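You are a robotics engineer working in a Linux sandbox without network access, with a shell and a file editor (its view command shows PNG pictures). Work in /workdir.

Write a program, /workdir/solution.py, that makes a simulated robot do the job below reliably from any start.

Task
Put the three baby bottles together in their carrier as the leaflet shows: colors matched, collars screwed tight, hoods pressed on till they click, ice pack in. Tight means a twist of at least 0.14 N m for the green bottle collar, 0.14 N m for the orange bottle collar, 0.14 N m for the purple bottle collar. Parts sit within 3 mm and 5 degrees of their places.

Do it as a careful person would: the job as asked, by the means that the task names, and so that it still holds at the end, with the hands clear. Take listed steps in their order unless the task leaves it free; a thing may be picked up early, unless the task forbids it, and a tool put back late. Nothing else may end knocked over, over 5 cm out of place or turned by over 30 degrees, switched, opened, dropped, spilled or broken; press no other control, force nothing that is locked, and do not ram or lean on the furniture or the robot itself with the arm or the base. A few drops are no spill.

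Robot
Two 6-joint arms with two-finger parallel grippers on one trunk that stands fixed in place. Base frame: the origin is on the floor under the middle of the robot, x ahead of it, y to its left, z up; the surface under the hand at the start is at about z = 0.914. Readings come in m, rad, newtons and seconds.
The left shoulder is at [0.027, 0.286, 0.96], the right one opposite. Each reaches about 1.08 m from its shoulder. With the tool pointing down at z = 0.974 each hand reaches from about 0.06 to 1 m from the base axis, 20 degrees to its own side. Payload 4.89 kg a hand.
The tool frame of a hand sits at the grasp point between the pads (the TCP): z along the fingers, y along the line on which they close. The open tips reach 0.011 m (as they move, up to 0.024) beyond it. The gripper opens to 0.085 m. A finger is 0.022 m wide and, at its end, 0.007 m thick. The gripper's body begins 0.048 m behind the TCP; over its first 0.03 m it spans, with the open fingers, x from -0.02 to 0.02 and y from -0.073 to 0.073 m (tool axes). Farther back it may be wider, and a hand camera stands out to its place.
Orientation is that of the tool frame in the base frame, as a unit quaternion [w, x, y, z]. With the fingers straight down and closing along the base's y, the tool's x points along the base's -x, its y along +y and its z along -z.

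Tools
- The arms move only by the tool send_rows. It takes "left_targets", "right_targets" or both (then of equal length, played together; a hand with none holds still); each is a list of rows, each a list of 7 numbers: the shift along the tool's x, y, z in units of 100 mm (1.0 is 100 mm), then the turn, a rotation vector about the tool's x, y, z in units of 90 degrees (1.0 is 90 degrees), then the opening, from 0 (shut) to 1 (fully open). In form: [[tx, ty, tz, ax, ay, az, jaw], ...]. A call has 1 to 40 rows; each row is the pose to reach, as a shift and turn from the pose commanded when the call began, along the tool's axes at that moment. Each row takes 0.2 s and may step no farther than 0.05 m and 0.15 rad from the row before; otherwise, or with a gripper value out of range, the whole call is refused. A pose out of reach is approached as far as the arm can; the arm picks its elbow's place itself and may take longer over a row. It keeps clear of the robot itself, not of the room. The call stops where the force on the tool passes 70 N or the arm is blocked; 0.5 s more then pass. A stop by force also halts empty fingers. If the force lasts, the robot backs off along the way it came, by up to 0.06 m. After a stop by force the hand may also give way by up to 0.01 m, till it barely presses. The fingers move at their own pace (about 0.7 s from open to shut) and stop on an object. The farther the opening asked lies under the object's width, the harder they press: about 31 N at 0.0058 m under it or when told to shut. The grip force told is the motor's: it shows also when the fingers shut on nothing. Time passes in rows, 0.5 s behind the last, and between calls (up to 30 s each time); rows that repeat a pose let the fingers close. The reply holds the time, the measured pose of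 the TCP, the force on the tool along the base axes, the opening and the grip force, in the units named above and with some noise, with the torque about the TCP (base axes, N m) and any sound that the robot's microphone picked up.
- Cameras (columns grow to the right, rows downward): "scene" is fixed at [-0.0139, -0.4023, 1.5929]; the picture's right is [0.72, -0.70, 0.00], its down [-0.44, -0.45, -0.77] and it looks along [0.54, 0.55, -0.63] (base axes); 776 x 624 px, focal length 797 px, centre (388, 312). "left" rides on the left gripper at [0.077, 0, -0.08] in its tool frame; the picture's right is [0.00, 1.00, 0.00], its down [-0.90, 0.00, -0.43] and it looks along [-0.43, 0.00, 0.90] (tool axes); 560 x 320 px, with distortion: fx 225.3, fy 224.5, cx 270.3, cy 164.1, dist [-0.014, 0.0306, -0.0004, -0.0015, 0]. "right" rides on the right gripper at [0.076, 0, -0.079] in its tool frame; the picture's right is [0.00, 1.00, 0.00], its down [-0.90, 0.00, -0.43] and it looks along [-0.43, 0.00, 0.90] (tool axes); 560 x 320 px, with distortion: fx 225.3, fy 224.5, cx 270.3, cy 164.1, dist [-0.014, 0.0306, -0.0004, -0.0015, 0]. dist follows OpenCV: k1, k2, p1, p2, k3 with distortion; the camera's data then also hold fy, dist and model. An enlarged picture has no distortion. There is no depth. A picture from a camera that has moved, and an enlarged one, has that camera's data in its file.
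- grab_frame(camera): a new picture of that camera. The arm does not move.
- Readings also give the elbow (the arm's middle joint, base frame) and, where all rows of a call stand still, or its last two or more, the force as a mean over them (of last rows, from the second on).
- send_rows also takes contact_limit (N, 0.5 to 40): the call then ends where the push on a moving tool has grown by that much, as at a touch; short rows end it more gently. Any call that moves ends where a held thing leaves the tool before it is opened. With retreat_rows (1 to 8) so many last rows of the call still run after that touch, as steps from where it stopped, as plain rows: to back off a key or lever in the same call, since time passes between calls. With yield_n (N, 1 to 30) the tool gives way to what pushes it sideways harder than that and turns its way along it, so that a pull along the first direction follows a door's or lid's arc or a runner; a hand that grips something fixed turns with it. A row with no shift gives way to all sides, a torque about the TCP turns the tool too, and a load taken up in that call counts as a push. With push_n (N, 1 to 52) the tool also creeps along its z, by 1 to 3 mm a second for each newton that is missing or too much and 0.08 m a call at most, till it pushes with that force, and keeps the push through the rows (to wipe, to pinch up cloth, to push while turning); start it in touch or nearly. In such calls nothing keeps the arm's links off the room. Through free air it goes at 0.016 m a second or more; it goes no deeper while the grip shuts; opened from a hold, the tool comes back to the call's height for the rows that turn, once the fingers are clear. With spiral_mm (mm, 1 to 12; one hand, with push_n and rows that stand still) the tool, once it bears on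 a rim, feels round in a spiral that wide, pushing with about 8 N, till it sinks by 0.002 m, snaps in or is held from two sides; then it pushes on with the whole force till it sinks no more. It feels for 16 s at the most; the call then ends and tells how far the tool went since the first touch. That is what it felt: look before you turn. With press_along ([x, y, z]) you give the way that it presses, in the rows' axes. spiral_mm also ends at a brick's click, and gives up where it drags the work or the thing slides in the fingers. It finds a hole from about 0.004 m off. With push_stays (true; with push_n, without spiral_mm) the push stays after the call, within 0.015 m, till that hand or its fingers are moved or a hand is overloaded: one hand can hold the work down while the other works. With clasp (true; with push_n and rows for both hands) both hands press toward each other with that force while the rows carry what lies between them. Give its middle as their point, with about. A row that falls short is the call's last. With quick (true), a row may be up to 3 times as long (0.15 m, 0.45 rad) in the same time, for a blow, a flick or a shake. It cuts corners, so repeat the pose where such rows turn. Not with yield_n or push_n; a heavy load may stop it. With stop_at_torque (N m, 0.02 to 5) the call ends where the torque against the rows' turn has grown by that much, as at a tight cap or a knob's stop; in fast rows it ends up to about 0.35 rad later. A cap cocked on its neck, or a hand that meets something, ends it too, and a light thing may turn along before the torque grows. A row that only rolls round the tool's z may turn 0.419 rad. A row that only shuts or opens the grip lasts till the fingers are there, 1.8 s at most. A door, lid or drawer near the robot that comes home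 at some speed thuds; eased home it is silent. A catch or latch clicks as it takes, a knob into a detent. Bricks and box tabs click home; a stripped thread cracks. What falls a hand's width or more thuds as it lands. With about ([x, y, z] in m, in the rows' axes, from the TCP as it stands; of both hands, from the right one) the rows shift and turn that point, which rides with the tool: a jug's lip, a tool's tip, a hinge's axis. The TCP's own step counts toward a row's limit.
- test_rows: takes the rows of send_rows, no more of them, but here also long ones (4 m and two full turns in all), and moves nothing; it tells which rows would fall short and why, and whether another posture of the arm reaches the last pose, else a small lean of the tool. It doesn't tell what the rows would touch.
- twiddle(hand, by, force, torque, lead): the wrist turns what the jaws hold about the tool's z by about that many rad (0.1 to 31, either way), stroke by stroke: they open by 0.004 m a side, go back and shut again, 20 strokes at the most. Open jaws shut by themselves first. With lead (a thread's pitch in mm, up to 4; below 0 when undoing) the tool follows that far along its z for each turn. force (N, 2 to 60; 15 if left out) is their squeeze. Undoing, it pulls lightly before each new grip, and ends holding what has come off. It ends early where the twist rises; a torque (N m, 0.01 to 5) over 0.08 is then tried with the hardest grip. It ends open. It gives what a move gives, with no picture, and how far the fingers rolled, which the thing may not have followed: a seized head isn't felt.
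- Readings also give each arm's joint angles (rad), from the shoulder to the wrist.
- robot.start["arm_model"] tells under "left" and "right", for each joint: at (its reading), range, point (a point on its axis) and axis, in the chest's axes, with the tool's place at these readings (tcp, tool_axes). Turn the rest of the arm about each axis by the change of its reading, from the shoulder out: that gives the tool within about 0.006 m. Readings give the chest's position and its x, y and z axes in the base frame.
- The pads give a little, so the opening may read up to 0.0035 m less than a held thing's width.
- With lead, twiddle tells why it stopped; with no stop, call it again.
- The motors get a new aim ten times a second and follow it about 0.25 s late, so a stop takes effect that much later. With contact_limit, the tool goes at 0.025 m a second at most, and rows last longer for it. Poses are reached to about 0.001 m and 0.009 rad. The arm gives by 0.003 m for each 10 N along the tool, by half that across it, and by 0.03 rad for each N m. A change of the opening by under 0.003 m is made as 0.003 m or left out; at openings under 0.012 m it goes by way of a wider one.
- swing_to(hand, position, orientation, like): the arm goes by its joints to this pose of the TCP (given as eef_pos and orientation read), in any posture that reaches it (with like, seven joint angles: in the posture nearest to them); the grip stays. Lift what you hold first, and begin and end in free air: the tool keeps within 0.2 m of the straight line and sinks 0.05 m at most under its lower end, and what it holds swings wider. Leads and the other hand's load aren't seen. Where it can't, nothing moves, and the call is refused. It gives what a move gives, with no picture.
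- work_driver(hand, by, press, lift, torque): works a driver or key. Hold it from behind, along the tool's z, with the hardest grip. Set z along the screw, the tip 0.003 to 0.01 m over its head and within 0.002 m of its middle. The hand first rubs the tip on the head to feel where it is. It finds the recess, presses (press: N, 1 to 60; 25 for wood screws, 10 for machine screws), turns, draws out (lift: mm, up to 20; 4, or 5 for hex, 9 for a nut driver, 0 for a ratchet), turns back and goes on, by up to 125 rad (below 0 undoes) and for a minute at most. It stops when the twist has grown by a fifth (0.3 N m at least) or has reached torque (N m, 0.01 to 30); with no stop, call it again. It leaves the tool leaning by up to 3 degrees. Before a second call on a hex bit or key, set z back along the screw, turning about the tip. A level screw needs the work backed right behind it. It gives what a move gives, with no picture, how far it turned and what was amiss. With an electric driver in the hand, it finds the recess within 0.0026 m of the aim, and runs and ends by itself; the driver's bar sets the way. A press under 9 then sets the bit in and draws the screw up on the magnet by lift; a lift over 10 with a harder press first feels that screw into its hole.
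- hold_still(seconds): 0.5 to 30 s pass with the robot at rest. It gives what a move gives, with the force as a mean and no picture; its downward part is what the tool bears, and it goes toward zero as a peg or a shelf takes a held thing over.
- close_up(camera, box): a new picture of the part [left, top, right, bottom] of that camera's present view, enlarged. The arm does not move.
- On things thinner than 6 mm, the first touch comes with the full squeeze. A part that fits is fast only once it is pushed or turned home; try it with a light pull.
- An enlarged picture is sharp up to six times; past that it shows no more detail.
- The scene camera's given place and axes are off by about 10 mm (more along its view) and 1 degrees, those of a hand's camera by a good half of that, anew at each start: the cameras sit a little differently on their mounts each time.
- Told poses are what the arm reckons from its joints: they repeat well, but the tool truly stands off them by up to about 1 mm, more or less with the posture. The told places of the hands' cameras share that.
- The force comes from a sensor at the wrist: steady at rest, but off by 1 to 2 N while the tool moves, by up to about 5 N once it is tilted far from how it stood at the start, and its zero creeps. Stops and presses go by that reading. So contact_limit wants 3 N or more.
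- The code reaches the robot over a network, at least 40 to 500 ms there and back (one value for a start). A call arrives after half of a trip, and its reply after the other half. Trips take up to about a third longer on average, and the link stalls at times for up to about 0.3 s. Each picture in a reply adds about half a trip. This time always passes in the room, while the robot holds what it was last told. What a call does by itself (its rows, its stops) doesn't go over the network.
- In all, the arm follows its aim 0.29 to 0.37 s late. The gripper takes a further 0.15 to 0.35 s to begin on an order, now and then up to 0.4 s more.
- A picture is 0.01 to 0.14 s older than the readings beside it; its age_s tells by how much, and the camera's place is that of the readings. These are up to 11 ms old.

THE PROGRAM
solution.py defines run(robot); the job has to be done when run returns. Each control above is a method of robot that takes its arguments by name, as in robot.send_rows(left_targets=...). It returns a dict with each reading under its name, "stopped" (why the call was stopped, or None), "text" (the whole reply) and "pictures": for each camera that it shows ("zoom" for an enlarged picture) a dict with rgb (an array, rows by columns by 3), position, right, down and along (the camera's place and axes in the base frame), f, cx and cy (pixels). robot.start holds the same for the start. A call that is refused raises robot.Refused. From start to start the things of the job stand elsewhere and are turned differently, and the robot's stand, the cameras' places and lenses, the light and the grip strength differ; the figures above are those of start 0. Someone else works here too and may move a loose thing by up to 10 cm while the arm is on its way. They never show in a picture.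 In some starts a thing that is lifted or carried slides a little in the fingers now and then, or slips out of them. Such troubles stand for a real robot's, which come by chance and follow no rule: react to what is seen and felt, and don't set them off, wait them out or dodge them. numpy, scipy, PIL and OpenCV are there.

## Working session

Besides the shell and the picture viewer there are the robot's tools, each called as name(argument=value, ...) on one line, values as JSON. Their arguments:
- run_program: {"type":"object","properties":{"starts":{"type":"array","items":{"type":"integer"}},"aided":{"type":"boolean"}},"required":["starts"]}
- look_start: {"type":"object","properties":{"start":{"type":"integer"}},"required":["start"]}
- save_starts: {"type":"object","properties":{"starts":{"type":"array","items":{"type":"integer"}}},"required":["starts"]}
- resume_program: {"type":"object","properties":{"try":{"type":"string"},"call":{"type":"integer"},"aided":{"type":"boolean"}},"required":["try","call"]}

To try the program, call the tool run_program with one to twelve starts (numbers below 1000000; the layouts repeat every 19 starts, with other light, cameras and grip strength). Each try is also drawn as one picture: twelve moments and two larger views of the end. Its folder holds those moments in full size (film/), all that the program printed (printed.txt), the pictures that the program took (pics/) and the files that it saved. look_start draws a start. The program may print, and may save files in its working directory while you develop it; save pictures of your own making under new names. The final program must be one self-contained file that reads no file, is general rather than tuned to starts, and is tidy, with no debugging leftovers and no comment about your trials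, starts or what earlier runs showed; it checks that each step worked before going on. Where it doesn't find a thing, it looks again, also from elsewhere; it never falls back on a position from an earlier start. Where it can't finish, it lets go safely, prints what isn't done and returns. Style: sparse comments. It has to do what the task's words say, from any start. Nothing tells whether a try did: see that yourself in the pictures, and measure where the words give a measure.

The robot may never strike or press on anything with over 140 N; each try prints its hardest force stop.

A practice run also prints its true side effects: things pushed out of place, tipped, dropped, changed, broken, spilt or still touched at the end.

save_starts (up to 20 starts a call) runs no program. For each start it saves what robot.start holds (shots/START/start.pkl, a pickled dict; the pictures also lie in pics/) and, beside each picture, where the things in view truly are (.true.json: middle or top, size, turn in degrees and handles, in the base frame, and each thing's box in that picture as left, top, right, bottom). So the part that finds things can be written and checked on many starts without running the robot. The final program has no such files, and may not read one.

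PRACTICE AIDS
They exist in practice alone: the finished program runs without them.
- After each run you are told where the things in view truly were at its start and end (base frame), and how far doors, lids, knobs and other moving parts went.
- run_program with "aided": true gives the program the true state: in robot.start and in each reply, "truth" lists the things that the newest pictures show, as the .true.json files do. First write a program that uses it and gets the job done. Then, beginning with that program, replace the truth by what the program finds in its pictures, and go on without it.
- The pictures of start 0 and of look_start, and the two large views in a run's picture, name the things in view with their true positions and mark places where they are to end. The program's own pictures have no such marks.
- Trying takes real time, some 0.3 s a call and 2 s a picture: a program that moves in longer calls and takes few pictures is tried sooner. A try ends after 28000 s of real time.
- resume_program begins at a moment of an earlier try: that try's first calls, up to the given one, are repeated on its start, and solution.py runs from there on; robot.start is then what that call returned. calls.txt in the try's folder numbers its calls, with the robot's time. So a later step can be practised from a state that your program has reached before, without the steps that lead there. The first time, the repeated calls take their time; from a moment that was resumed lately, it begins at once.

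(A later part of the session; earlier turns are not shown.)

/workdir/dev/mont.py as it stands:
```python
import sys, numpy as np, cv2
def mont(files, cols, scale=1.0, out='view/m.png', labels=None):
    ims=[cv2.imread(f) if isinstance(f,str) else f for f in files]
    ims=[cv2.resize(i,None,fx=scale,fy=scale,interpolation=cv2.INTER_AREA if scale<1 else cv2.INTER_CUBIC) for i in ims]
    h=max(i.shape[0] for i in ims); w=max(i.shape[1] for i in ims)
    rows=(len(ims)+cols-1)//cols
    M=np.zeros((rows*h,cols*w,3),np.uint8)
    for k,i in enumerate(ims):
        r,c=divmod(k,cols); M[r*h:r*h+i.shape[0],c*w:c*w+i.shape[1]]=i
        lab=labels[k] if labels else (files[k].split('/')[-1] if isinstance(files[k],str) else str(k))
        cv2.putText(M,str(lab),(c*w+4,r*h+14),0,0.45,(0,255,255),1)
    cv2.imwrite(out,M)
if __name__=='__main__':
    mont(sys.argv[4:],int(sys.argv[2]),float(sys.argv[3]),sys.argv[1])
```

View /workdir/view/m.png

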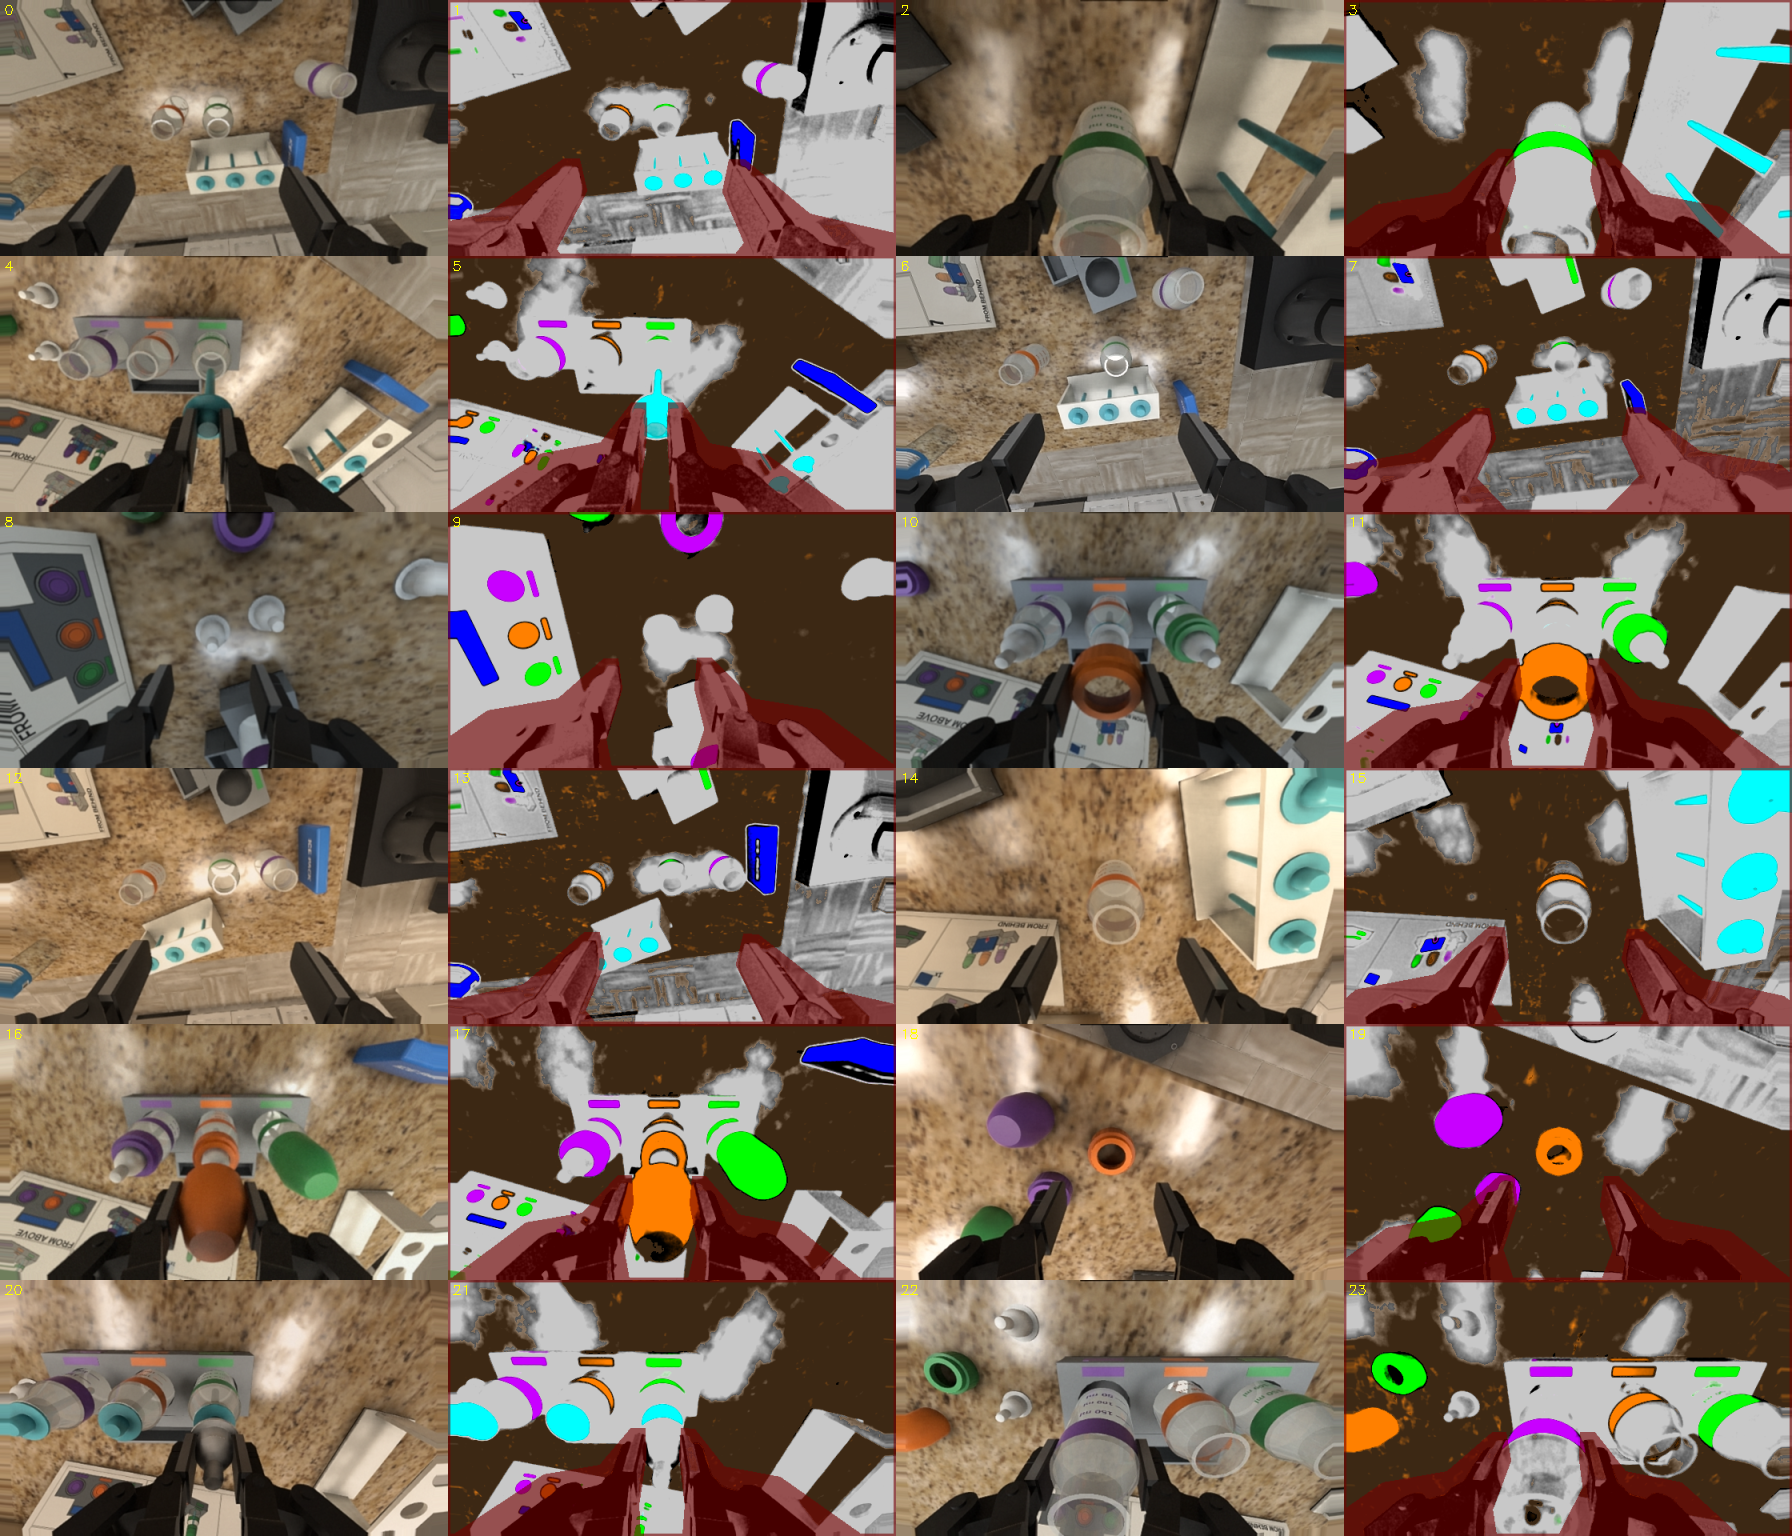

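```bash
cd /workdir; ls; ls src dev runs; cat src/a_head.py src/b1_view.py
```

```text
dev
pics
runs
shots
solution.py
src
start0
view
dev:
cache
cam.py
data.py
e1.py
e2.py
e3.py
e4.py
e5.py
e6.py
e7.py
kin.py
lib0.py
mont.py
t_cal.py
t_col.py
t_geo.py
t_geo2.py
t_geo3.py
t_hold.py
t_kin.py
t_kin2.py
t_reach.py
t_yaw.py
x1.py
x2.py

runs:
002_start8
003_start8
004_start8
005_start8
006_start8
007_start8
008_start8
009_start8
010_start8
011_start8
012_start8
013_start12
013_start3
014_start0
014_start1
014_start12
014_start14
014_start15
014_start18
014_start2
014_start4
014_start5
014_start6
014_start7
014_start9
015_start0

src:
a_head.py
b1_view.py
c_arm.py
"""Assemble three baby bottles in their carrier and put the ice pack in."""
from dataclasses import dataclass, field
from itertools import combinations, product

import cv2
import numpy as np
from scipy.optimize import least_squares
from scipy.spatial.transform import Rotation

TABLE = 0.914
UP = np.array([0.0, 0.0, 1.0])
COLOURS = ("green", "orange", "purple")


class Trouble(Exception):
    """A step did not work."""


def turn(vector):
    return Rotation.from_rotvec(vector).as_matrix()


def turn_between(first, second):
    """The rotation vector, in the outer axes, that takes one frame to another."""
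    return Rotation.from_matrix(second @ first.T).as_rotvec()


def norm(vector):
    return np.linalg.norm(vector, axis=-1)


def unit(vector):
    return vector / np.maximum(norm(vector), 1e-9)[..., None]


def wrap(angle, period=2 * np.pi):
    return (angle + period / 2) % period - period / 2


def at_height(point, z):
    return np.array([point[0], point[1], z])


def down(yaw=0.0, pitch=0.0, roll=0.0):
    """Tool pointing down; pitch swings the fingers away from the camera's side."""
    return turn(yaw * UP) @ np.diag([-1.0, 1.0, -1.0]) @ turn([roll, -pitch, 0.0])


def level(yaw, dip):
    """Tool pointing along yaw with its camera on top."""
    return down(yaw + np.pi, dip - np.pi / 2)


# Hue angle, its tolerance and the range of saturation over which a colour takes hold.
HUES = {
    "green": (-140, 28, 0.12, 0.40),
    "orange": (-42, 26, 0.38, 0.62),
    "purple": (59, 36, 0.12, 0.40),
    "teal": (176, 24, 0.12, 0.36),
    "blue": (140, 20, 0.20, 0.45),
}
WORKTOP_CHROMA = np.array([0.14, -0.19])
WORK_AREA = np.array([[0.28, -0.42], [0.86, 0.63]])


def ramp(values, low, high):
    return np.clip((values - low) / (high - low), 0, 1)


def sample(image, pixels):
    """Interpolated values of an image at an array of (column, row) pairs."""
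    flat = pixels.reshape(-1, 2).astype(np.float32)
    padded = np.resize(flat, (len(flat) // 1024 + 1, 1024, 2))
    values = cv2.remap(image, padded, None, cv2.INTER_LINEAR)
    return values.reshape(-1, *image.shape[2:])[:len(flat)].reshape(pixels.shape[:-1] + image.shape[2:])


def grid(low, high, step, z):
    x, y = np.meshgrid(np.arange(low[0], high[0], step), np.arange(low[1], high[1], step))
    return np.stack([x, y, np.full_like(x, z)], -1)


def fingertip(gap):
    """How far the fingers reach beyond the TCP."""
    return np.sqrt(0.0575 ** 2 - (gap / 2 - 0.0057) ** 2) - 0.033


def finger_hulls(gap):
    tip, half = fingertip(gap), gap / 2
    pad = [(0.0115, half, tip), (0.0115, half + 0.008, tip), (0.0115, half, tip - 0.038), (0.014, half + 0.016, tip - 0.038)]
    links = pad[2:] + [(0.02, half + 0.012, tip - 0.045), (0.02, half + 0.033, tip - 0.05), (0.02, 0.07, -0.075), (0.02, 0.005, -0.06)]
    return [np.array([(a * x, side * y, z) for x, y, z in hull for a in (1, -1)]) for hull in (pad, links) for side in (1, -1)]


class View:
    """An undistorted picture of a hand camera with its colour maps."""

    def __init__(self, picture, tool_pos, tool_rot, gap):
        self.focal = np.array([picture["f"], picture.get("fy", picture["f"])])
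        self.centre = np.array([picture["cx"], picture["cy"]]) - 0.5
        lens = np.array([[self.focal[0], 0, self.centre[0]], [0, self.focal[1], self.centre[1]], [0, 0, 1]])
        self.size = np.array(picture["rgb"].shape[1::-1])
        maps = cv2.initUndistortRectifyMap(lens, np.array(picture.get("dist", [0.0] * 5)), None, lens,
                                           tuple(int(n) for n in self.size), cv2.CV_32FC1)
        self.rgb = cv2.remap(picture["rgb"], *maps, cv2.INTER_CUBIC, borderMode=cv2.BORDER_REPLICATE)
        self.told_origin = np.array(picture["position"], float)
        left, _, right = np.linalg.svd(np.array([picture["right"], picture["down"], picture["along"]], float))
        self.told_axes = left @ right
        self.fingers = [tool_pos + hull @ tool_rot.T for hull in finger_hulls(gap)]
        self.adjust(np.zeros(6), np.zeros(3))

    def adjust(self, mount, balance):
        self.origin = self.told_origin + mount[:3] @ self.told_axes
        self.axes = turn(mount[3:]) @ self.told_axes
        self.balance = balance
        self.maps = {}
        return self

    def local(self, points):
        return (points - self.origin) @ self.axes.T

    def project(self, points):
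        local = self.local(points)
        return local[..., :2] / np.maximum(local[..., 2:], 0.005) * self.focal + self.centre

    def ray(self, pixels):
        flat = (pixels - self.centre) / self.focal
        return np.concatenate([flat, np.ones_like(flat[..., :1])], -1) @ self.axes

    def hit(self, pixels, z):
        ray = self.ray(pixels)
        return self.origin + ray * (z - self.origin[2]) / np.minimum(ray[..., 2:], -1e-3)

    def map(self, name):
        """How much each pixel is of a colour, or "open": not hidden by the fingers."""
        if name not in self.maps:
            self.maps[name] = self.make_map(name).astype(np.float32)
        return self.maps[name]

    def make_map(self, name):
        if name == "open":
            mask = np.zeros(self.rgb.shape[:2], np.uint8)
            mask[2:-2, 2:-2] = 1
            for hull in self.fingers:
                cv2.fillConvexPoly(mask, cv2.convexHull(self.project(hull).astype(np.int32)), 0)
            return cv2.erode(mask, np.ones((3, 3)))
        if name == "smooth":
            return cv2.GaussianBlur(self.rgb.astype(np.float32), (0, 0), 0.7)
        if name == "log":
            return np.log(self.map("smooth") + 8) - self.balance
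        red, green, blue = cv2.split(self.map("log"))
        warm, cold = red - green + WORKTOP_CHROMA[0], blue - green + WORKTOP_CHROMA[1]
        strength = np.hypot(warm, cold)
        if name == "pale":
            return ramp(warm - cold, 0.27, 0.1) * ramp(strength, 0.3, 0.15) * ramp(green, -1.5, -1.2)
        if name == "worktop":
            return (warm - cold > 0.2) * (warm > 0.04) * (warm < 0.32) * (cold < -0.05) * (green > -1.0)
        hue, width, low, high = HUES[name]
        off = np.abs(wrap(np.degrees(np.arctan2(cold, warm)) - hue, 360))
        return ramp(strength, low, high) * ramp(off, width, 0.6 * width)

    def sees(self, points):
        return (self.local(points)[..., 2] > 0.02) & (sample(self.map("open"), self.project(points)) > 0.99)


def texture_matches(views, middle, z, reach):
    """Pairs of pixels that show the same speck of the worktop in two views."""
    plane = grid(middle[:2] - 0.25, middle[:2] + 0.25, 0.001, z)
    half, size = 16, len(plane)
    images, usable = [], []
    for view in views:
        flat = sample(view.map("smooth").mean(2), view.project(plane))
        images.append(cv2.GaussianBlur(flat, (0, 0), 1.0) - cv2.GaussianBlur(flat, (0, 0), 5))
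        usable.append(cv2.erode(view.sees(plane).astype(np.uint8), np.ones((2 * half + 5,) * 2)) > 0)
    span = half + reach
    matches = []
    for i, j in combinations(range(len(views)), 2):
        for row, col in product(range(span, size - span, 26), repeat=2):
            if not (usable[i][row, col] and usable[j][row, col]):
                continue
            patch = images[i][row - half:row + half + 1, col - half:col + half + 1]
            area = images[j][row - span:row + span + 1, col - span:col + span + 1]
            score = cv2.matchTemplate(area, patch, cv2.TM_CCOEFF_NORMED)
            _, best, _, (a, b) = cv2.minMaxLoc(score)
            if best > 0.7 and 0 < min(a, b) and max(a, b) < 2 * reach:
                shift = [a - reach + peak_offset(*score[b, a - 1:a + 2]), b - reach + peak_offset(*score[b - 1:b + 2, a]), 0]
                point = plane[row, col]
                matches.append((i, j, *views[i].project(point), *views[j].project(point + 0.001 * np.array(shift))))
    return np.array(matches).reshape(-1, 6)


def peak_offset(before, peak, after):
    return (after - before) / np.maximum(2 * (2 * peak - before - after), 1e-9)


def calibrate(views, middle):
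    """The camera's true seat on its mount and its colour cast, from views of the worktop."""
    def gaps(unknowns, matches):
        ends = np.zeros((2, len(matches), 3))
        for (number, view), end in product(enumerate(views), (0, 1)):
            rows = matches[:, end] == number
            view.adjust(unknowns[:6], np.zeros(3))
            ends[end, rows] = view.hit(matches[rows, 2 + 2 * end:4 + 2 * end], TABLE + unknowns[6])
        return np.r_[(ends[0] - ends[1])[:, :2].ravel(), 0.5 * unknowns[6]]

    unknowns = np.zeros(7)
    bounds = np.array([0.025] * 3 + [0.06] * 3 + [0.005])
    for reach, scale in ((22, 0.001), (5, 0.0004)):
        matches = texture_matches(views, middle, TABLE + unknowns[6], reach)
        if len(matches) < 40:
            raise Trouble("too little of the worktop was seen to calibrate the camera")
        unknowns = least_squares(gaps, unknowns, args=(matches,), loss="cauchy", f_scale=scale,
                                 x_scale=0.01, bounds=(-bounds, bounds)).x
        gaps(unknowns, matches)
    plane = grid((0.33, -0.3), (0.7, 0.55), 0.01, TABLE)
    shades = np.concatenate([sample(view.map("log"), view.project(plane[view.sees(plane)])) for view in views])
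    return unknowns[:6], np.median(shades - shades[:, 1:2], 0) + np.median(shades[:, 1])
```

```bash
cd /workdir; cat src/c_arm.py; cat dev/x1.py
```

```text
class Chain:
    """Kinematics of one arm."""

    USED = [0, 1, 3, 4, 5, 6]

    def __init__(self, start, side):
        model = start["arm_model"][side]
        axes, origin = np.array(start["chest axes"]), np.array(start["chest position"])
        self.home = np.array(model["at"])[self.USED]
        self.limits = np.array(model["range"])[self.USED]
        self.points = np.array(model["point"])[self.USED] @ axes + origin
        self.axes = unit(np.array(model["axis"])[self.USED] @ axes)
        self.tcp = np.array(model["tcp"]) @ axes + origin
        self.tool = Rotation.from_matrix((np.array(model["tool_axes"]) @ axes).T).as_matrix()

    def forward(self, joints):
        rot, shift, points, axes = np.eye(3), np.zeros(3), [], []
        for point, axis, step in zip(self.points, self.axes, turn(self.axes * (joints - self.home)[:, None])):
            points.append(rot @ point + shift)
            axes.append(rot @ axis)
            rot = rot @ step
            shift = points[-1] - rot @ point
        return rot @ self.tcp + shift, rot @ self.tool, np.array(points), np.array(axes)

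    def solve(self, pos, rot, joints=None):
        """Joint angles for a pose, well inside their ranges, or None."""
        joints = np.array(self.home if joints is None else joints, float)
        for _ in range(30):
            at, facing, points, axes = self.forward(joints)
            error = np.r_[pos - at, 0.3 * turn_between(facing, rot)]
            if np.abs(error).max() < 3e-4:
                inside = np.all((joints > self.limits[:, 0] + 0.05) & (joints < self.limits[:, 1] - 0.05))
                return joints if inside and joints[2] > 0.25 else None
            jacobian = np.c_[np.cross(axes, at - points), 0.3 * axes].T
            step = jacobian.T @ np.linalg.solve(jacobian @ jacobian.T + 1e-5 * np.eye(6), error)
            joints += step * min(1, 0.5 / np.abs(step).max())
        return None


class Rig:
    """The robot and its latest readings."""

    def __init__(self, robot):
        self.robot = robot
        self.now = robot.start

    def call(self, name, **arguments):
        try:
            reply = getattr(self.robot, name)(**arguments)
        except self.robot.Refused as refusal:
            raise Trouble(f"{name} was refused: {refusal}")
        if "left_eef_pos" in reply:
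            self.now = reply
        return reply


class Arm:
    def __init__(self, rig, side):
        self.rig, self.side = rig, side
        self.sign = 1 if side == "left" else -1
        self.chain = Chain(rig.robot.start, side)
        self.opening = 0.085
        self.mount = np.zeros(6)

    def read(self, name):
        return np.array(self.rig.now[f"{self.side}_{name}"], float)

    @property
    def pos(self):
        return self.read("eef_pos")

    @property
    def rot(self):
        return Rotation.from_quat(np.roll(self.read("orientation"), -1)).as_matrix()

    @property
    def gap(self):
        return float(self.read("finger_gap"))

    @property
    def joints(self):
        return self.read("joint angles")[Chain.USED]

    def rows(self, steps, control="send_rows", **options):
        """Play steps of (shift in m, turn in rad), given in the tool's axes."""
        jaw = min(1.0, self.opening / 0.085)
        rows = [[*np.divide(step[:3], 0.1), *np.divide(step[3:], np.pi / 2), jaw] for step in steps]
        return self.rig.call(control, **{self.side + "_targets": np.array(rows).tolist()}, **options)

    def go(self, pos=None, rot=None, step=0.04, rest=0, **options):
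        """Move straight to a pose; True if nothing stopped the move."""
        pos = self.pos if pos is None else pos
        rot = self.rot if rot is None else rot
        for _ in range(4):
            shift, spin = (pos - self.pos) @ self.rot, turn_between(self.rot, rot) @ self.rot
            count = int(max(1, np.ceil(norm(shift) / step), np.ceil(norm(spin) / 0.14)))
            shares = np.minimum(np.arange(1, count + rest + 1) / count, 1)[:40]
            if self.rows(np.outer(shares, np.r_[shift, spin]), **options)["stopped"]:
                return False
            if shares[-1] == 1:
                break
        return True

    def settle(self, pos, rot):
        for _ in range(3):
            self.go(pos, rot, step=0.025, rest=1)
            if norm(self.pos - pos) < 0.0005 and norm(turn_between(self.rot, rot)) < 0.005:
                break

    def feel(self, pos, rot=None, limit=5):
        """Move gently to a pose; True if something was touched on the way."""
        return not self.go(pos, rot, step=0.004, contact_limit=limit)

    def grip(self, opening):
        self.opening = opening
        self.rows(np.zeros((2, 6)))

    def roll(self, angle, rate=0.4, **options):
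        count = int(np.ceil(abs(angle) / rate))
        return self.rows([[0, 0, 0, 0, 0, angle * (i + 1) / count] for i in range(count)], **options)

    def swing(self, pos, rot, joints):
        self.rig.call("swing_to", hand=self.side, position=pos.tolist(), like=np.insert(joints, 2, 0).tolist(),
                      orientation=np.roll(Rotation.from_matrix(rot).as_quat(), 1).tolist())
        if norm(self.pos - pos) > 0.02:
            raise Trouble("the arm did not get round")

    def reaches(self, pos, rot):
        return self.chain.solve(pos, rot) is not None

    def lean(self, pos, rot):
        """The orientation, leaned outward as far as it takes to reach pos."""
        axis = np.cross(unit(at_height(pos - self.chain.points[0], 0)), UP)
        for angle in np.arange(0, 0.5, 0.05):
            if self.reaches(pos, turn(angle * axis) @ rot):
                return turn(angle * axis) @ rot
        return rot

    def travel(self, pos, rot, height):
        """Rise to a height, cross over and come down to pos."""
        height = max(height, pos[2])
        if self.pos[2] < height - 0.005:
            top = at_height(self.pos, height)
            self.go(top, self.lean(top, self.rot), step=0.03)
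        over = at_height(pos, height)
        if not self.go(over, self.lean(over, rot)) or norm(self.pos - over) > 0.02:
            raise Trouble("the way was blocked")
        self.go(pos, self.lean(pos, rot), step=0.03, rest=1)

    def park(self):
        spot = np.array([0.36, 0.43 if self.side == "left" else -0.3, 1.25])
        if norm(self.pos - spot) > 0.02:
            self.travel(spot, down(), 1.25) if self.pos[2] < 1.1 else self.go(spot, down())


import pickle, time
KIND = dict(bottle=dict(grip=.081, open=.075, loose=.064, width=.051, seat=.920, entry=.950, carry=1.05, look=.07),
            vent=dict(grip=.1125, open=.04, loose=.04, width=.015, seat=.945, entry=1.03, carry=1.058, look=.055),
            nipple=dict(grip=.028, open=.05, loose=.05, width=.0245, seat=1.032, entry=1.044, carry=1.09, look=.07),
            collar=dict(grip=.023, open=.06, loose=.058, width=.044, seat=1.025, entry=1.073, carry=1.088, look=.07),
            hood=dict(grip=.025, open=.06, loose=.06, width=.043, seat=1.0364, entry=1.073, carry=1.095, look=.075))
class Job:
    def __init__(s, robot):
        s.rig=Rig(robot); s.L=Arm(s.rig,'left'); s.R=Arm(s.rig,'right'); s.log=[]; s.T=list(robot.start['truth']); s.seen=s.T
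        for c in ('left','right','scene'): s.log.append(dict(tag='start',cam=c,pic=robot.start['pictures'][c],now={k:v for k,v in robot.start.items() if k not in('pictures','truth')},truth=robot.start['truth']))
        call=s.rig.call
        def spy(name,**k):
            r=call(name,**k)
            if 'left_eef_pos' in r:
                ex=[l for l in r['text'].split('\n') if l and not l.startswith(('left_','right_','chest','t:','left j','right j','stopped','hardest','stops so'))]
                if ex or (r['stopped'] and 'changed by as much' not in r['stopped']): print('     !',r['t'],name,r['stopped'],ex)
            return r
        s.rig.call=spy
    def snap(s,a,tag):
        cam=a if isinstance(a,str) else a.side
        r=s.rig.call('grab_frame',camera=cam); s.seen=r['truth']
        s.log.append(dict(tag=tag,cam=cam,pic=r['pictures'][cam],now={k:v for k,v in s.rig.now.items() if k not in('pictures','truth')},truth=r['truth']))
        for t in s.seen:
            same=[u for u in s.T if u['name']==t['name']]
            n=3 if ('vent' in t['name'] or 'nipple' in t['name']) else 1
            d=[norm(np.subtract(u['centre'],t['centre'])) for u in same]
            if len(same)>=n or (d and min(d)<0.01):
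                u=same[int(np.argmin(d))]
                if min(d)>0.004 and t['centre'][2]<0.98 and tag.split()[0] in('survey','look','pre','lost') and n==1: print('     moved',tag,t['name'],u['centre'],'->',t['centre'],t['yaw'],t['tilt'])
                if n==1: s.T[[id(x) for x in s.T].index(id(u))]=t
            else: s.T.append(t)
    def say(s,a,tag): print(f"{s.rig.now['t']:6.1f}",tag,a.side,a.pos,'gap',a.gap,a.read('grasp_force'),'F',a.read('ft_force'))
    def get(s,name): return [t for t in s.T if all(w in t['name'] for w in name.split())]
    def frame(s):
        c=s.get('carrier')[0]; y=np.radians(c['yaw']); ex=np.array([np.cos(y),np.sin(y),0]); return np.array(c['centre']),ex,np.cross(UP,ex),y+np.pi/2
    def well(s,colour):
        c,ex,ey,yaw=s.frame(); w=c+ex*.078*(COLOURS.index(colour)-1)-ey*.016
        b=s.get(colour+' travel')[0]
        if norm((b['centre']-w)[:2])<.003 and b['centre'][2]<.98: w=(w+b['centre'])/2
        return w,yaw
    def use(s,a):
        (s.R if a is s.L else s.L).park(); return a
    def survey(s):
        for a,c in ((s.R,np.array([.5,-.06,0])),(s.L,np.array([.52,.35,0]))):
            s.use(a)
            for d,y,p,r in (((0,0,1.24),0,0,0),((.02,.03,1.2),1.4,0,0),((-.04,-.09,1.18),.2,0,-.35),((.02,-.02,1.21),-1.4,0,0),((-.02,.06,1.19),-.2,-.15,.35)):
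                a.go(c+d,down(y,p,r),rest=1); s.snap(a,'survey')
    def near(s,name,p):
        c=[t for t in s.seen if all(w in t['name'] for w in name.split()) and not(t['centre'][2]>.99 and s.oncarrier(t))]
        return min(c,key=lambda t:norm(np.subtract(t['centre'],p)[:2])) if c else None
    def oncarrier(s,t): return min(norm((s.well(c)[0]-t['centre'])[:2]) for c in COLOURS)<.006
    def pick(s,a,kind,name,t):
        K=KIND[kind]; tag=kind+' '+name
        for attempt in range(4):
            p=at_height(t['centre'],t['foot_top_z'][0]+K['grip']); a.opening=K['open']
            R=down(np.clip(np.arctan2(*(p-a.chain.points[0])[1::-1]),-.3,.3))
            if kind=='nipple' and p[1]>0: R=down(s.frame()[3]+(1.2 if p[0]>.45 else 0))
            a.travel(p+UP*K['look'],R,1.12); s.snap(a,'look '+tag)
            u=s.near(name,p)
            if u is None: s.snap('scene','lost '+tag); u=s.near(name,p)
            if u is None or u['tilt']>10: print('cannot pick',u); return False
            if norm((u['centre']-p)[:2])>.004: print('     was moved',name,p,u['centre']); t=u; continue
            a.go(p+UP*.035,R,step=.025)
            if a.feel(p,R): s.say(a,'touched on the way'); s.snap(a,'touch '+tag); continue
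            s.snap(a,'pre '+tag); u=s.near(name,p)
            if u is None or norm((u['centre']-p)[:2])>.004: print('     was moved late',name,p,u); t=u or t; a.go(p+UP*K['look']); continue
            a.grip(K['width']-.006); s.say(a,'grip '+tag); s.snap(a,'held '+tag)
            if abs(a.gap-K['width'])<.004 and a.read('grasp_force')>5: return True
            a.grip(K['open'])
        return False
    def bring(s,a,kind,name,colour,t):
        K=KIND[kind]; tag=kind+' '+name+' '+colour
        for attempt in range(3):
            if not s.pick(a,kind,name,t): return False
            w,yaw=s.well(colour); R=down(yaw)
            top=at_height(a.pos,K['carry']+K['grip']); ok=a.go(top,a.lean(top,a.rot),step=.025)
            if ok:
                over=at_height(w,top[2]); ok=a.go(over,a.lean(over,R),rest=1)
            if ok:
                hover=at_height(w,K['entry']+K['grip']+.012); ok=a.go(hover,a.lean(hover,R),step=.025,rest=1)
            if not ok or a.gap<K['width']-.0045:
                s.say(a,'LOST '+tag); s.snap(a,'lost '+tag); s.rig.call('hold_still',seconds=2); a.go(at_height(a.pos,max(a.pos[2],1.15))); s.snap('scene','lost '+tag); s.snap(a,'lost '+tag)
                t=s.near(name,a.pos); print('   now',t)
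                if t is None: return False
                if t['tilt']>10:
                    a.opening=.085
                    for y in (0,1.2,-1.2):
                        a.go(at_height(t['centre'],1.15),a.lean(at_height(t['centre'],1.15),down(y)),rest=1); s.snap(a,'tipped '+tag)
                    print('   rests',s.near(name,a.pos)); return False
                continue
            s.snap(a,'hover '+tag); u=min([x for x in s.seen if all(k in x['name'] for k in name.split())]+[dict(centre=a.pos+1)],key=lambda x:norm(x['centre']-a.pos))
            if norm(u['centre']-a.pos)>.1: u=dict(centre=a.pos,foot_top_z=[a.pos[2]-K['grip']],tilt=0.5)
            w2,yaw=s.well(colour); off=a.pos-at_height(u['centre'],u['foot_top_z'][0]); print('     in hand',(off*1e3).round(1).tolist(),'gap',a.gap,'tilt',u['tilt'],'lean',round(np.degrees(np.arccos(-a.rot[2,2]))),'well moved',((w2-w)*1e3).round(1))
            if norm(off[:2])<.0015 or u['tilt']<8 and abs(a.rot[2,2])<.9995: off[:2]=0
            R=down(yaw); hover=at_height(w2,K['entry']+.004)+off; a.settle(hover,a.lean(hover,R))
            seat=at_height(w2,K['seat'])+off
            if not a.reaches(hover,R): a.feel(seat+UP*.012,a.lean(seat+UP*.012,R))
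            a.feel(seat-UP*.006,R); print('     contact dz',round((a.pos[2]-seat[2])*1e3,1))
            if a.pos[2]-seat[2]>.004:
                s.snap(a,'stuck '+tag); r=a.rows(np.zeros((3,6)),push_n=8,spiral_mm=4); a.feel(at_height(a.pos,seat[2]-.006)); print('     spiral dz',round((a.pos[2]-seat[2])*1e3,1))
            good=abs(a.pos[2]-seat[2])<.004
            if kind=='collar' and good: s.run_down(a,R)
            a.grip(K['loose']); s.snap(a,'down '+tag)
            top=at_height(a.pos,max(1.105,a.pos[2]+.055)); a.go(top,a.lean(top,a.rot),step=.03,rest=1); s.snap(a,'after '+tag)
            print('     ',[(x['name'],x['centre'],x['tilt']) for x in s.seen if kind in x['name'] and norm((x['centre']-w2)[:2])<.02][-1:])
            if kind=='hood' and good: s.press(a,w2,R)
            return good
    def run_down(s,a,R):
        sg=1 if a.side=='right' else -1
        z=[a.pos[2]]; q0=a.joints[5]*sg
        for i in range(3):
            a.roll(2.8-a.joints[5]*sg,rate=.35,push_n=9); z.append((float(a.pos[2]),float(a.read('wrist_torque')[2])))
            a.grip(.058); a.go(at_height(a.pos,1.046)); a.roll(-5.6 if i<2 else q0-2.8)
            if i<2: a.grip(.037)
        print('     run down',z)
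    def press(s,a,w,R):
        a.grip(0); top=at_height(w,1.1); a.feel(top,a.lean(top+UP*.01,R),limit=4); z=a.pos[2]
        for f in (20,35,50):
            r=a.rows(np.zeros((8,6)),push_n=f)
            if 'snap' in r['text'] or 'click' in r['text']: break
        print('     pressed',f,z,a.pos[2]); top=a.pos+UP*.02; a.go(top,a.lean(top,R))
    def tighten(s):
        H,Tn=s.L,s.R; Tn.park(); first=True
        for c in s.ok:
            w,yaw=s.well(c); best=None
            for skew in (0,.1,-.1):
                R=level(yaw+skew,.1); low=at_height(w,.98)-.008*R[:,2]; high=low+UP*.16
                q=H.chain.solve(low,R,[.4,0,2.2,.6,-2,0]); q2=None if q is None else H.chain.solve(high,R,q)
                if q2 is not None:
                    sc=min(abs(np.sin(q[4])),abs(np.sin(q2[4])),.6)-.3*abs(skew)
                    if best is None or sc>best[0]: best=(sc,R,low,high,q2,skew)
            sc,R,low,high,q2,skew=best; print('holder',c,skew,round(sc,2),q2.round(2))
            H.opening=.064
            if first:
                H.go(np.array([.42,.3,1.25]),down()); H.swing(high+UP*.05,R,q2); first=False
            H.go(high,R,rest=1); s.snap(H,'holdlook '+c)
            H.go(low+UP*.07,R,step=.02); 
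            if H.feel(low,R,limit=8): s.say(H,'holder touched')
            H.grip(0); s.say(H,'hold'); s.snap(H,'holding '+c)
            Rt=down(yaw+1.3); Tn.opening=.06; p=at_height(w,1.043)
            Tn.travel(p+UP*.062,Rt,1.12); s.snap(Tn,'turnlook '+c)
            Tn.go(p+UP*.025,Tn.lean(p+UP*.025,Rt),step=.02); Tn.feel(p,Rt); s.say(Tn,'at collar')
            print('    ',[Tn.rows([[0,0,0,0,0,x]],control='test_rows')['text'][:90] for x in (.8,-.8)])
            for i in range(3):
                r=s.rig.call('twiddle',hand=Tn.side,by=6,force=15,torque=.22,lead=3)
                if r['stopped']: break
            Tn.grip(0); tq=[float(Tn.read('wrist_torque')[2])]
            for i in range(10):
                Tn.roll(.012); tq.append(float(Tn.read('wrist_torque')[2]))
                if tq[-1]>.3 or min(tq[-2:])>.2: break
            print('     torques',tq,Tn.pos); Tn.grip(.06); s.snap(H,'tight '+c); print('     ',[(x['name'],x['centre'],x['tilt']) for x in s.seen if c in x['name']])
            Tn.travel(np.array([.45,-.14,1.15]),down(.6),1.115); H.grip(.064); H.go(high,R,step=.02)
        if not first: H.go(high+UP*.05,R); H.swing(np.array([.42,.3,1.25]),down(),H.chain.home)
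    def ice(s):
        a=s.use(s.L); lean=.32
        for attempt in range(3):
            t=s.get('ice')[0]
            if t['tilt']>10: print('ice tipped',t); return
            y=np.radians(t['yaw']); R=down(y,lean); e=np.array([np.cos(y),np.sin(y),0])
            tip=at_height(t['centre'],.989-.02)-e*.008; p=tip-R[:,2]*.024; a.opening=.036
            a.travel(p+UP*.08-e*.03,down(y),1.13); s.snap(a,'look ice'); u=s.get('ice')[0]
            if norm(np.subtract(u['centre'],t['centre']))>.004: continue
            a.go(p+UP*.035,R,step=.025); s.snap(a,'near ice')
            if a.feel(p,R): s.say(a,'touched on the way')
            s.snap(a,'pre ice'); a.grip(.013); s.say(a,'grip ice'); s.snap(a,'held ice')
            c,ex,ey,yaw=s.frame(); goal=at_height(c+ey*.047,.989-.02+.005)-ex*.008; R=down(yaw-np.pi/2,lean); goal=goal-R[:,2]*.024
            ok=a.go(a.pos+UP*.18,step=.025) and a.go(goal+UP*.175,R) and a.go(goal+UP*.1,R,step=.025,rest=1)
            s.say(a,'over'); s.snap(a,'hover ice'); u=s.get('ice')[0]; print('    ',u,goal)
            if not ok or a.gap<.0155: s.say(a,'LOST ice'); s.snap('scene','lost ice'); print(s.get('ice')); continue
            a.feel(goal+UP*.04,R); s.snap(a,'hover2 ice'); a.feel(goal-UP*.01,R); s.say(a,'ice down'); print('     dz',a.pos[2]-goal[2]); s.snap('scene','down ice')
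            a.grip(.03); a.feel(a.pos+UP*.06); a.go(a.pos+UP*.06); s.snap(a,'after ice'); print('    ',s.get('ice'),s.get('carrier')); return
    def all(s):
        s.survey(); vents=sorted(s.get('vent'),key=lambda t:t['centre'][0]); nip=sorted(s.get('nipple'),key=lambda t:-t['centre'][1])
        s.ok=list(COLOURS)
        s.ok=[c for c in s.ok if s.bring(s.use(s.L),'bottle',c+' travel',c,s.get(c+' travel')[0])]
        s.ok=[c for c,t in zip(s.ok,vents) if s.bring(s.use(s.L),'vent','vent',c,t)]
        s.ok=[c for c,t in zip(s.ok,nip) if s.bring(s.use(s.R),'nipple','nipple',c,t)]
        s.ok=[c for c in s.ok if s.bring(s.use(s.R),'collar',c+' collar',c,s.get(c+' collar')[0])]
        s.tighten()
        if not s.get('purple hood'): s.R.travel(np.array([.4,-.17,1.08]),down(),1.12); s.snap(s.R,'survey')
        s.ok=[c for c in s.ok if s.bring(s.use(s.R),'hood',c+' hood',c,s.get(c+' hood')[0])]
        s.ice(); s.L.park(); s.snap('scene','end')
def run(robot):
    j=Job(robot); t=time.time()
    try: j.all()
    except Exception as e:
        import traceback; print(traceback.format_exc())
    pickle.dump(j.log,open('log.pkl','wb')); print('\n'*1500); print('real',time.time()-t,j.ok)
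```

```bash
cd /workdir; cat dev/data.py; cat dev/t_kin.py | head -40; ls runs/014_start0 | head -30; du -sh runs; df -h . | tail -1
```

```text
import pickle,glob,numpy as np,sys,re
sys.path.insert(0,'/workdir/dev'); sys.path.insert(0,'/workdir')
from mont import mont
np.set_printoptions(precision=2,suppress=True,linewidth=200)
RUNS=['013_start3']+[f'014_start{s}' for s in (0,1,2,4,5,6,7,9,12,14,15,18)]
def load(r): return pickle.load(open(f'/workdir/runs/{r}/log.pkl','rb'))
def bgr(l): return l['pic']['rgb'][...,::-1].copy()
import types,os,time
S=types.ModuleType('S'); sys.modules['S']=S
exec(compile(''.join(open(f).read() for f in sorted(glob.glob('/workdir/src/[ab]*.py'))),'src','exec'),S.__dict__)
def tool(l):
    h=l['cam']; n=l['now']; return np.array(n[h+'_eef_pos']),S.Rotation.from_quat(np.roll(n[h+'_orientation'],-1)).as_matrix(),n[h+'_finger_gap']
def view(l,cal=None):
    v=S.View(l['pic'],*tool(l))
    return v.adjust(*cal[l['cam']]) if cal else v
def cal(r,L=None):
    f=f'/workdir/dev/cache/{r}.cal'
    if not os.path.exists(f):
        os.makedirs('/workdir/dev/cache',exist_ok=True); L=L or load(r); c={}
        for h,m in (('left',(.52,.3,0)),('right',(.5,-.06,0))):
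            c[h]=S.calibrate([view(l) for l in L if l['tag'] in('survey','start') and l['cam']==h][:6],np.array(m))
        pickle.dump(c,open(f,'wb'))
    return pickle.load(open(f,'rb'))
PAL=dict(green=(0,255,0),orange=(0,128,255),purple=(255,0,200),teal=(255,255,0),blue=(255,0,0),pale=(200,200,200))
def classes(v):
    im=sum(v.map(k)[...,None]*np.array(c) for k,c in PAL.items())+v.map('worktop')[...,None]*np.array([20,40,60])
    return np.clip(im*(.4+.6*v.map('open')[...,None])+(1-v.map('open')[...,None])*np.array([0,0,70]),0,255).astype(np.uint8)
import sys,pickle,json; sys.path.insert(0,'dev')
from kin import *
np.set_printoptions(precision=2,suppress=True,linewidth=200)
def truth(s):
    seen={}
    for c in ['scene','left','right']:
        for t in json.load(open(f'shots/{s}/pics/000_{c}.true.json'))['things']: seen[(t['name'],tuple(t['centre']))]=t
    return list(seen.values())
if __name__=='__main__':
  print(level(0,0.1))
  for s in range(19):
    st=pickle.load(open(f'shots/{s}/start.pkl','rb')); T=truth(s); K={h:Chain(st,h) for h in ('left','right')}
    car=[t for t in T if 'carrier' in t['name']][0]; cy=np.radians(car['yaw']); ex=np.array([np.cos(cy),np.sin(cy),0]); ey=np.array([-ex[1],ex[0],0])
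    ice=[t for t in T if 'ice' in t['name']][0]
    W=[np.array(car['centre'])+ex*0.078*k-ey*0.016 for k in (-1,0,1)]
    print(s,car['centre'][:2],car['yaw'],'ice',ice['centre'][:2],'R over green',[ (lambda q: None if q is None else round(float(q[2]),2))(K['right'].ik(np.r_[W[0][:2],z],down(),K['right'].q0)) for z in (1.045,1.11)],end=' ')
    for k in (0,2):
      for dip in (0.1,):
        R=level(cy+np.pi/2,dip); p=np.r_[W[k][:2],0.98]-0.008*R[:,2]
        q=K['right'].ik(p,R,[1.0,0.3,1.5,3.3,-0.5,0])
        print('|',None if q is None else q,end=' ')
    print()
calls.txt
film
film.png
log.pkl
pics
printed.txt
solution.py
1.4G	runs
/dev/vda        252G  2.8G   79G   4% /
```

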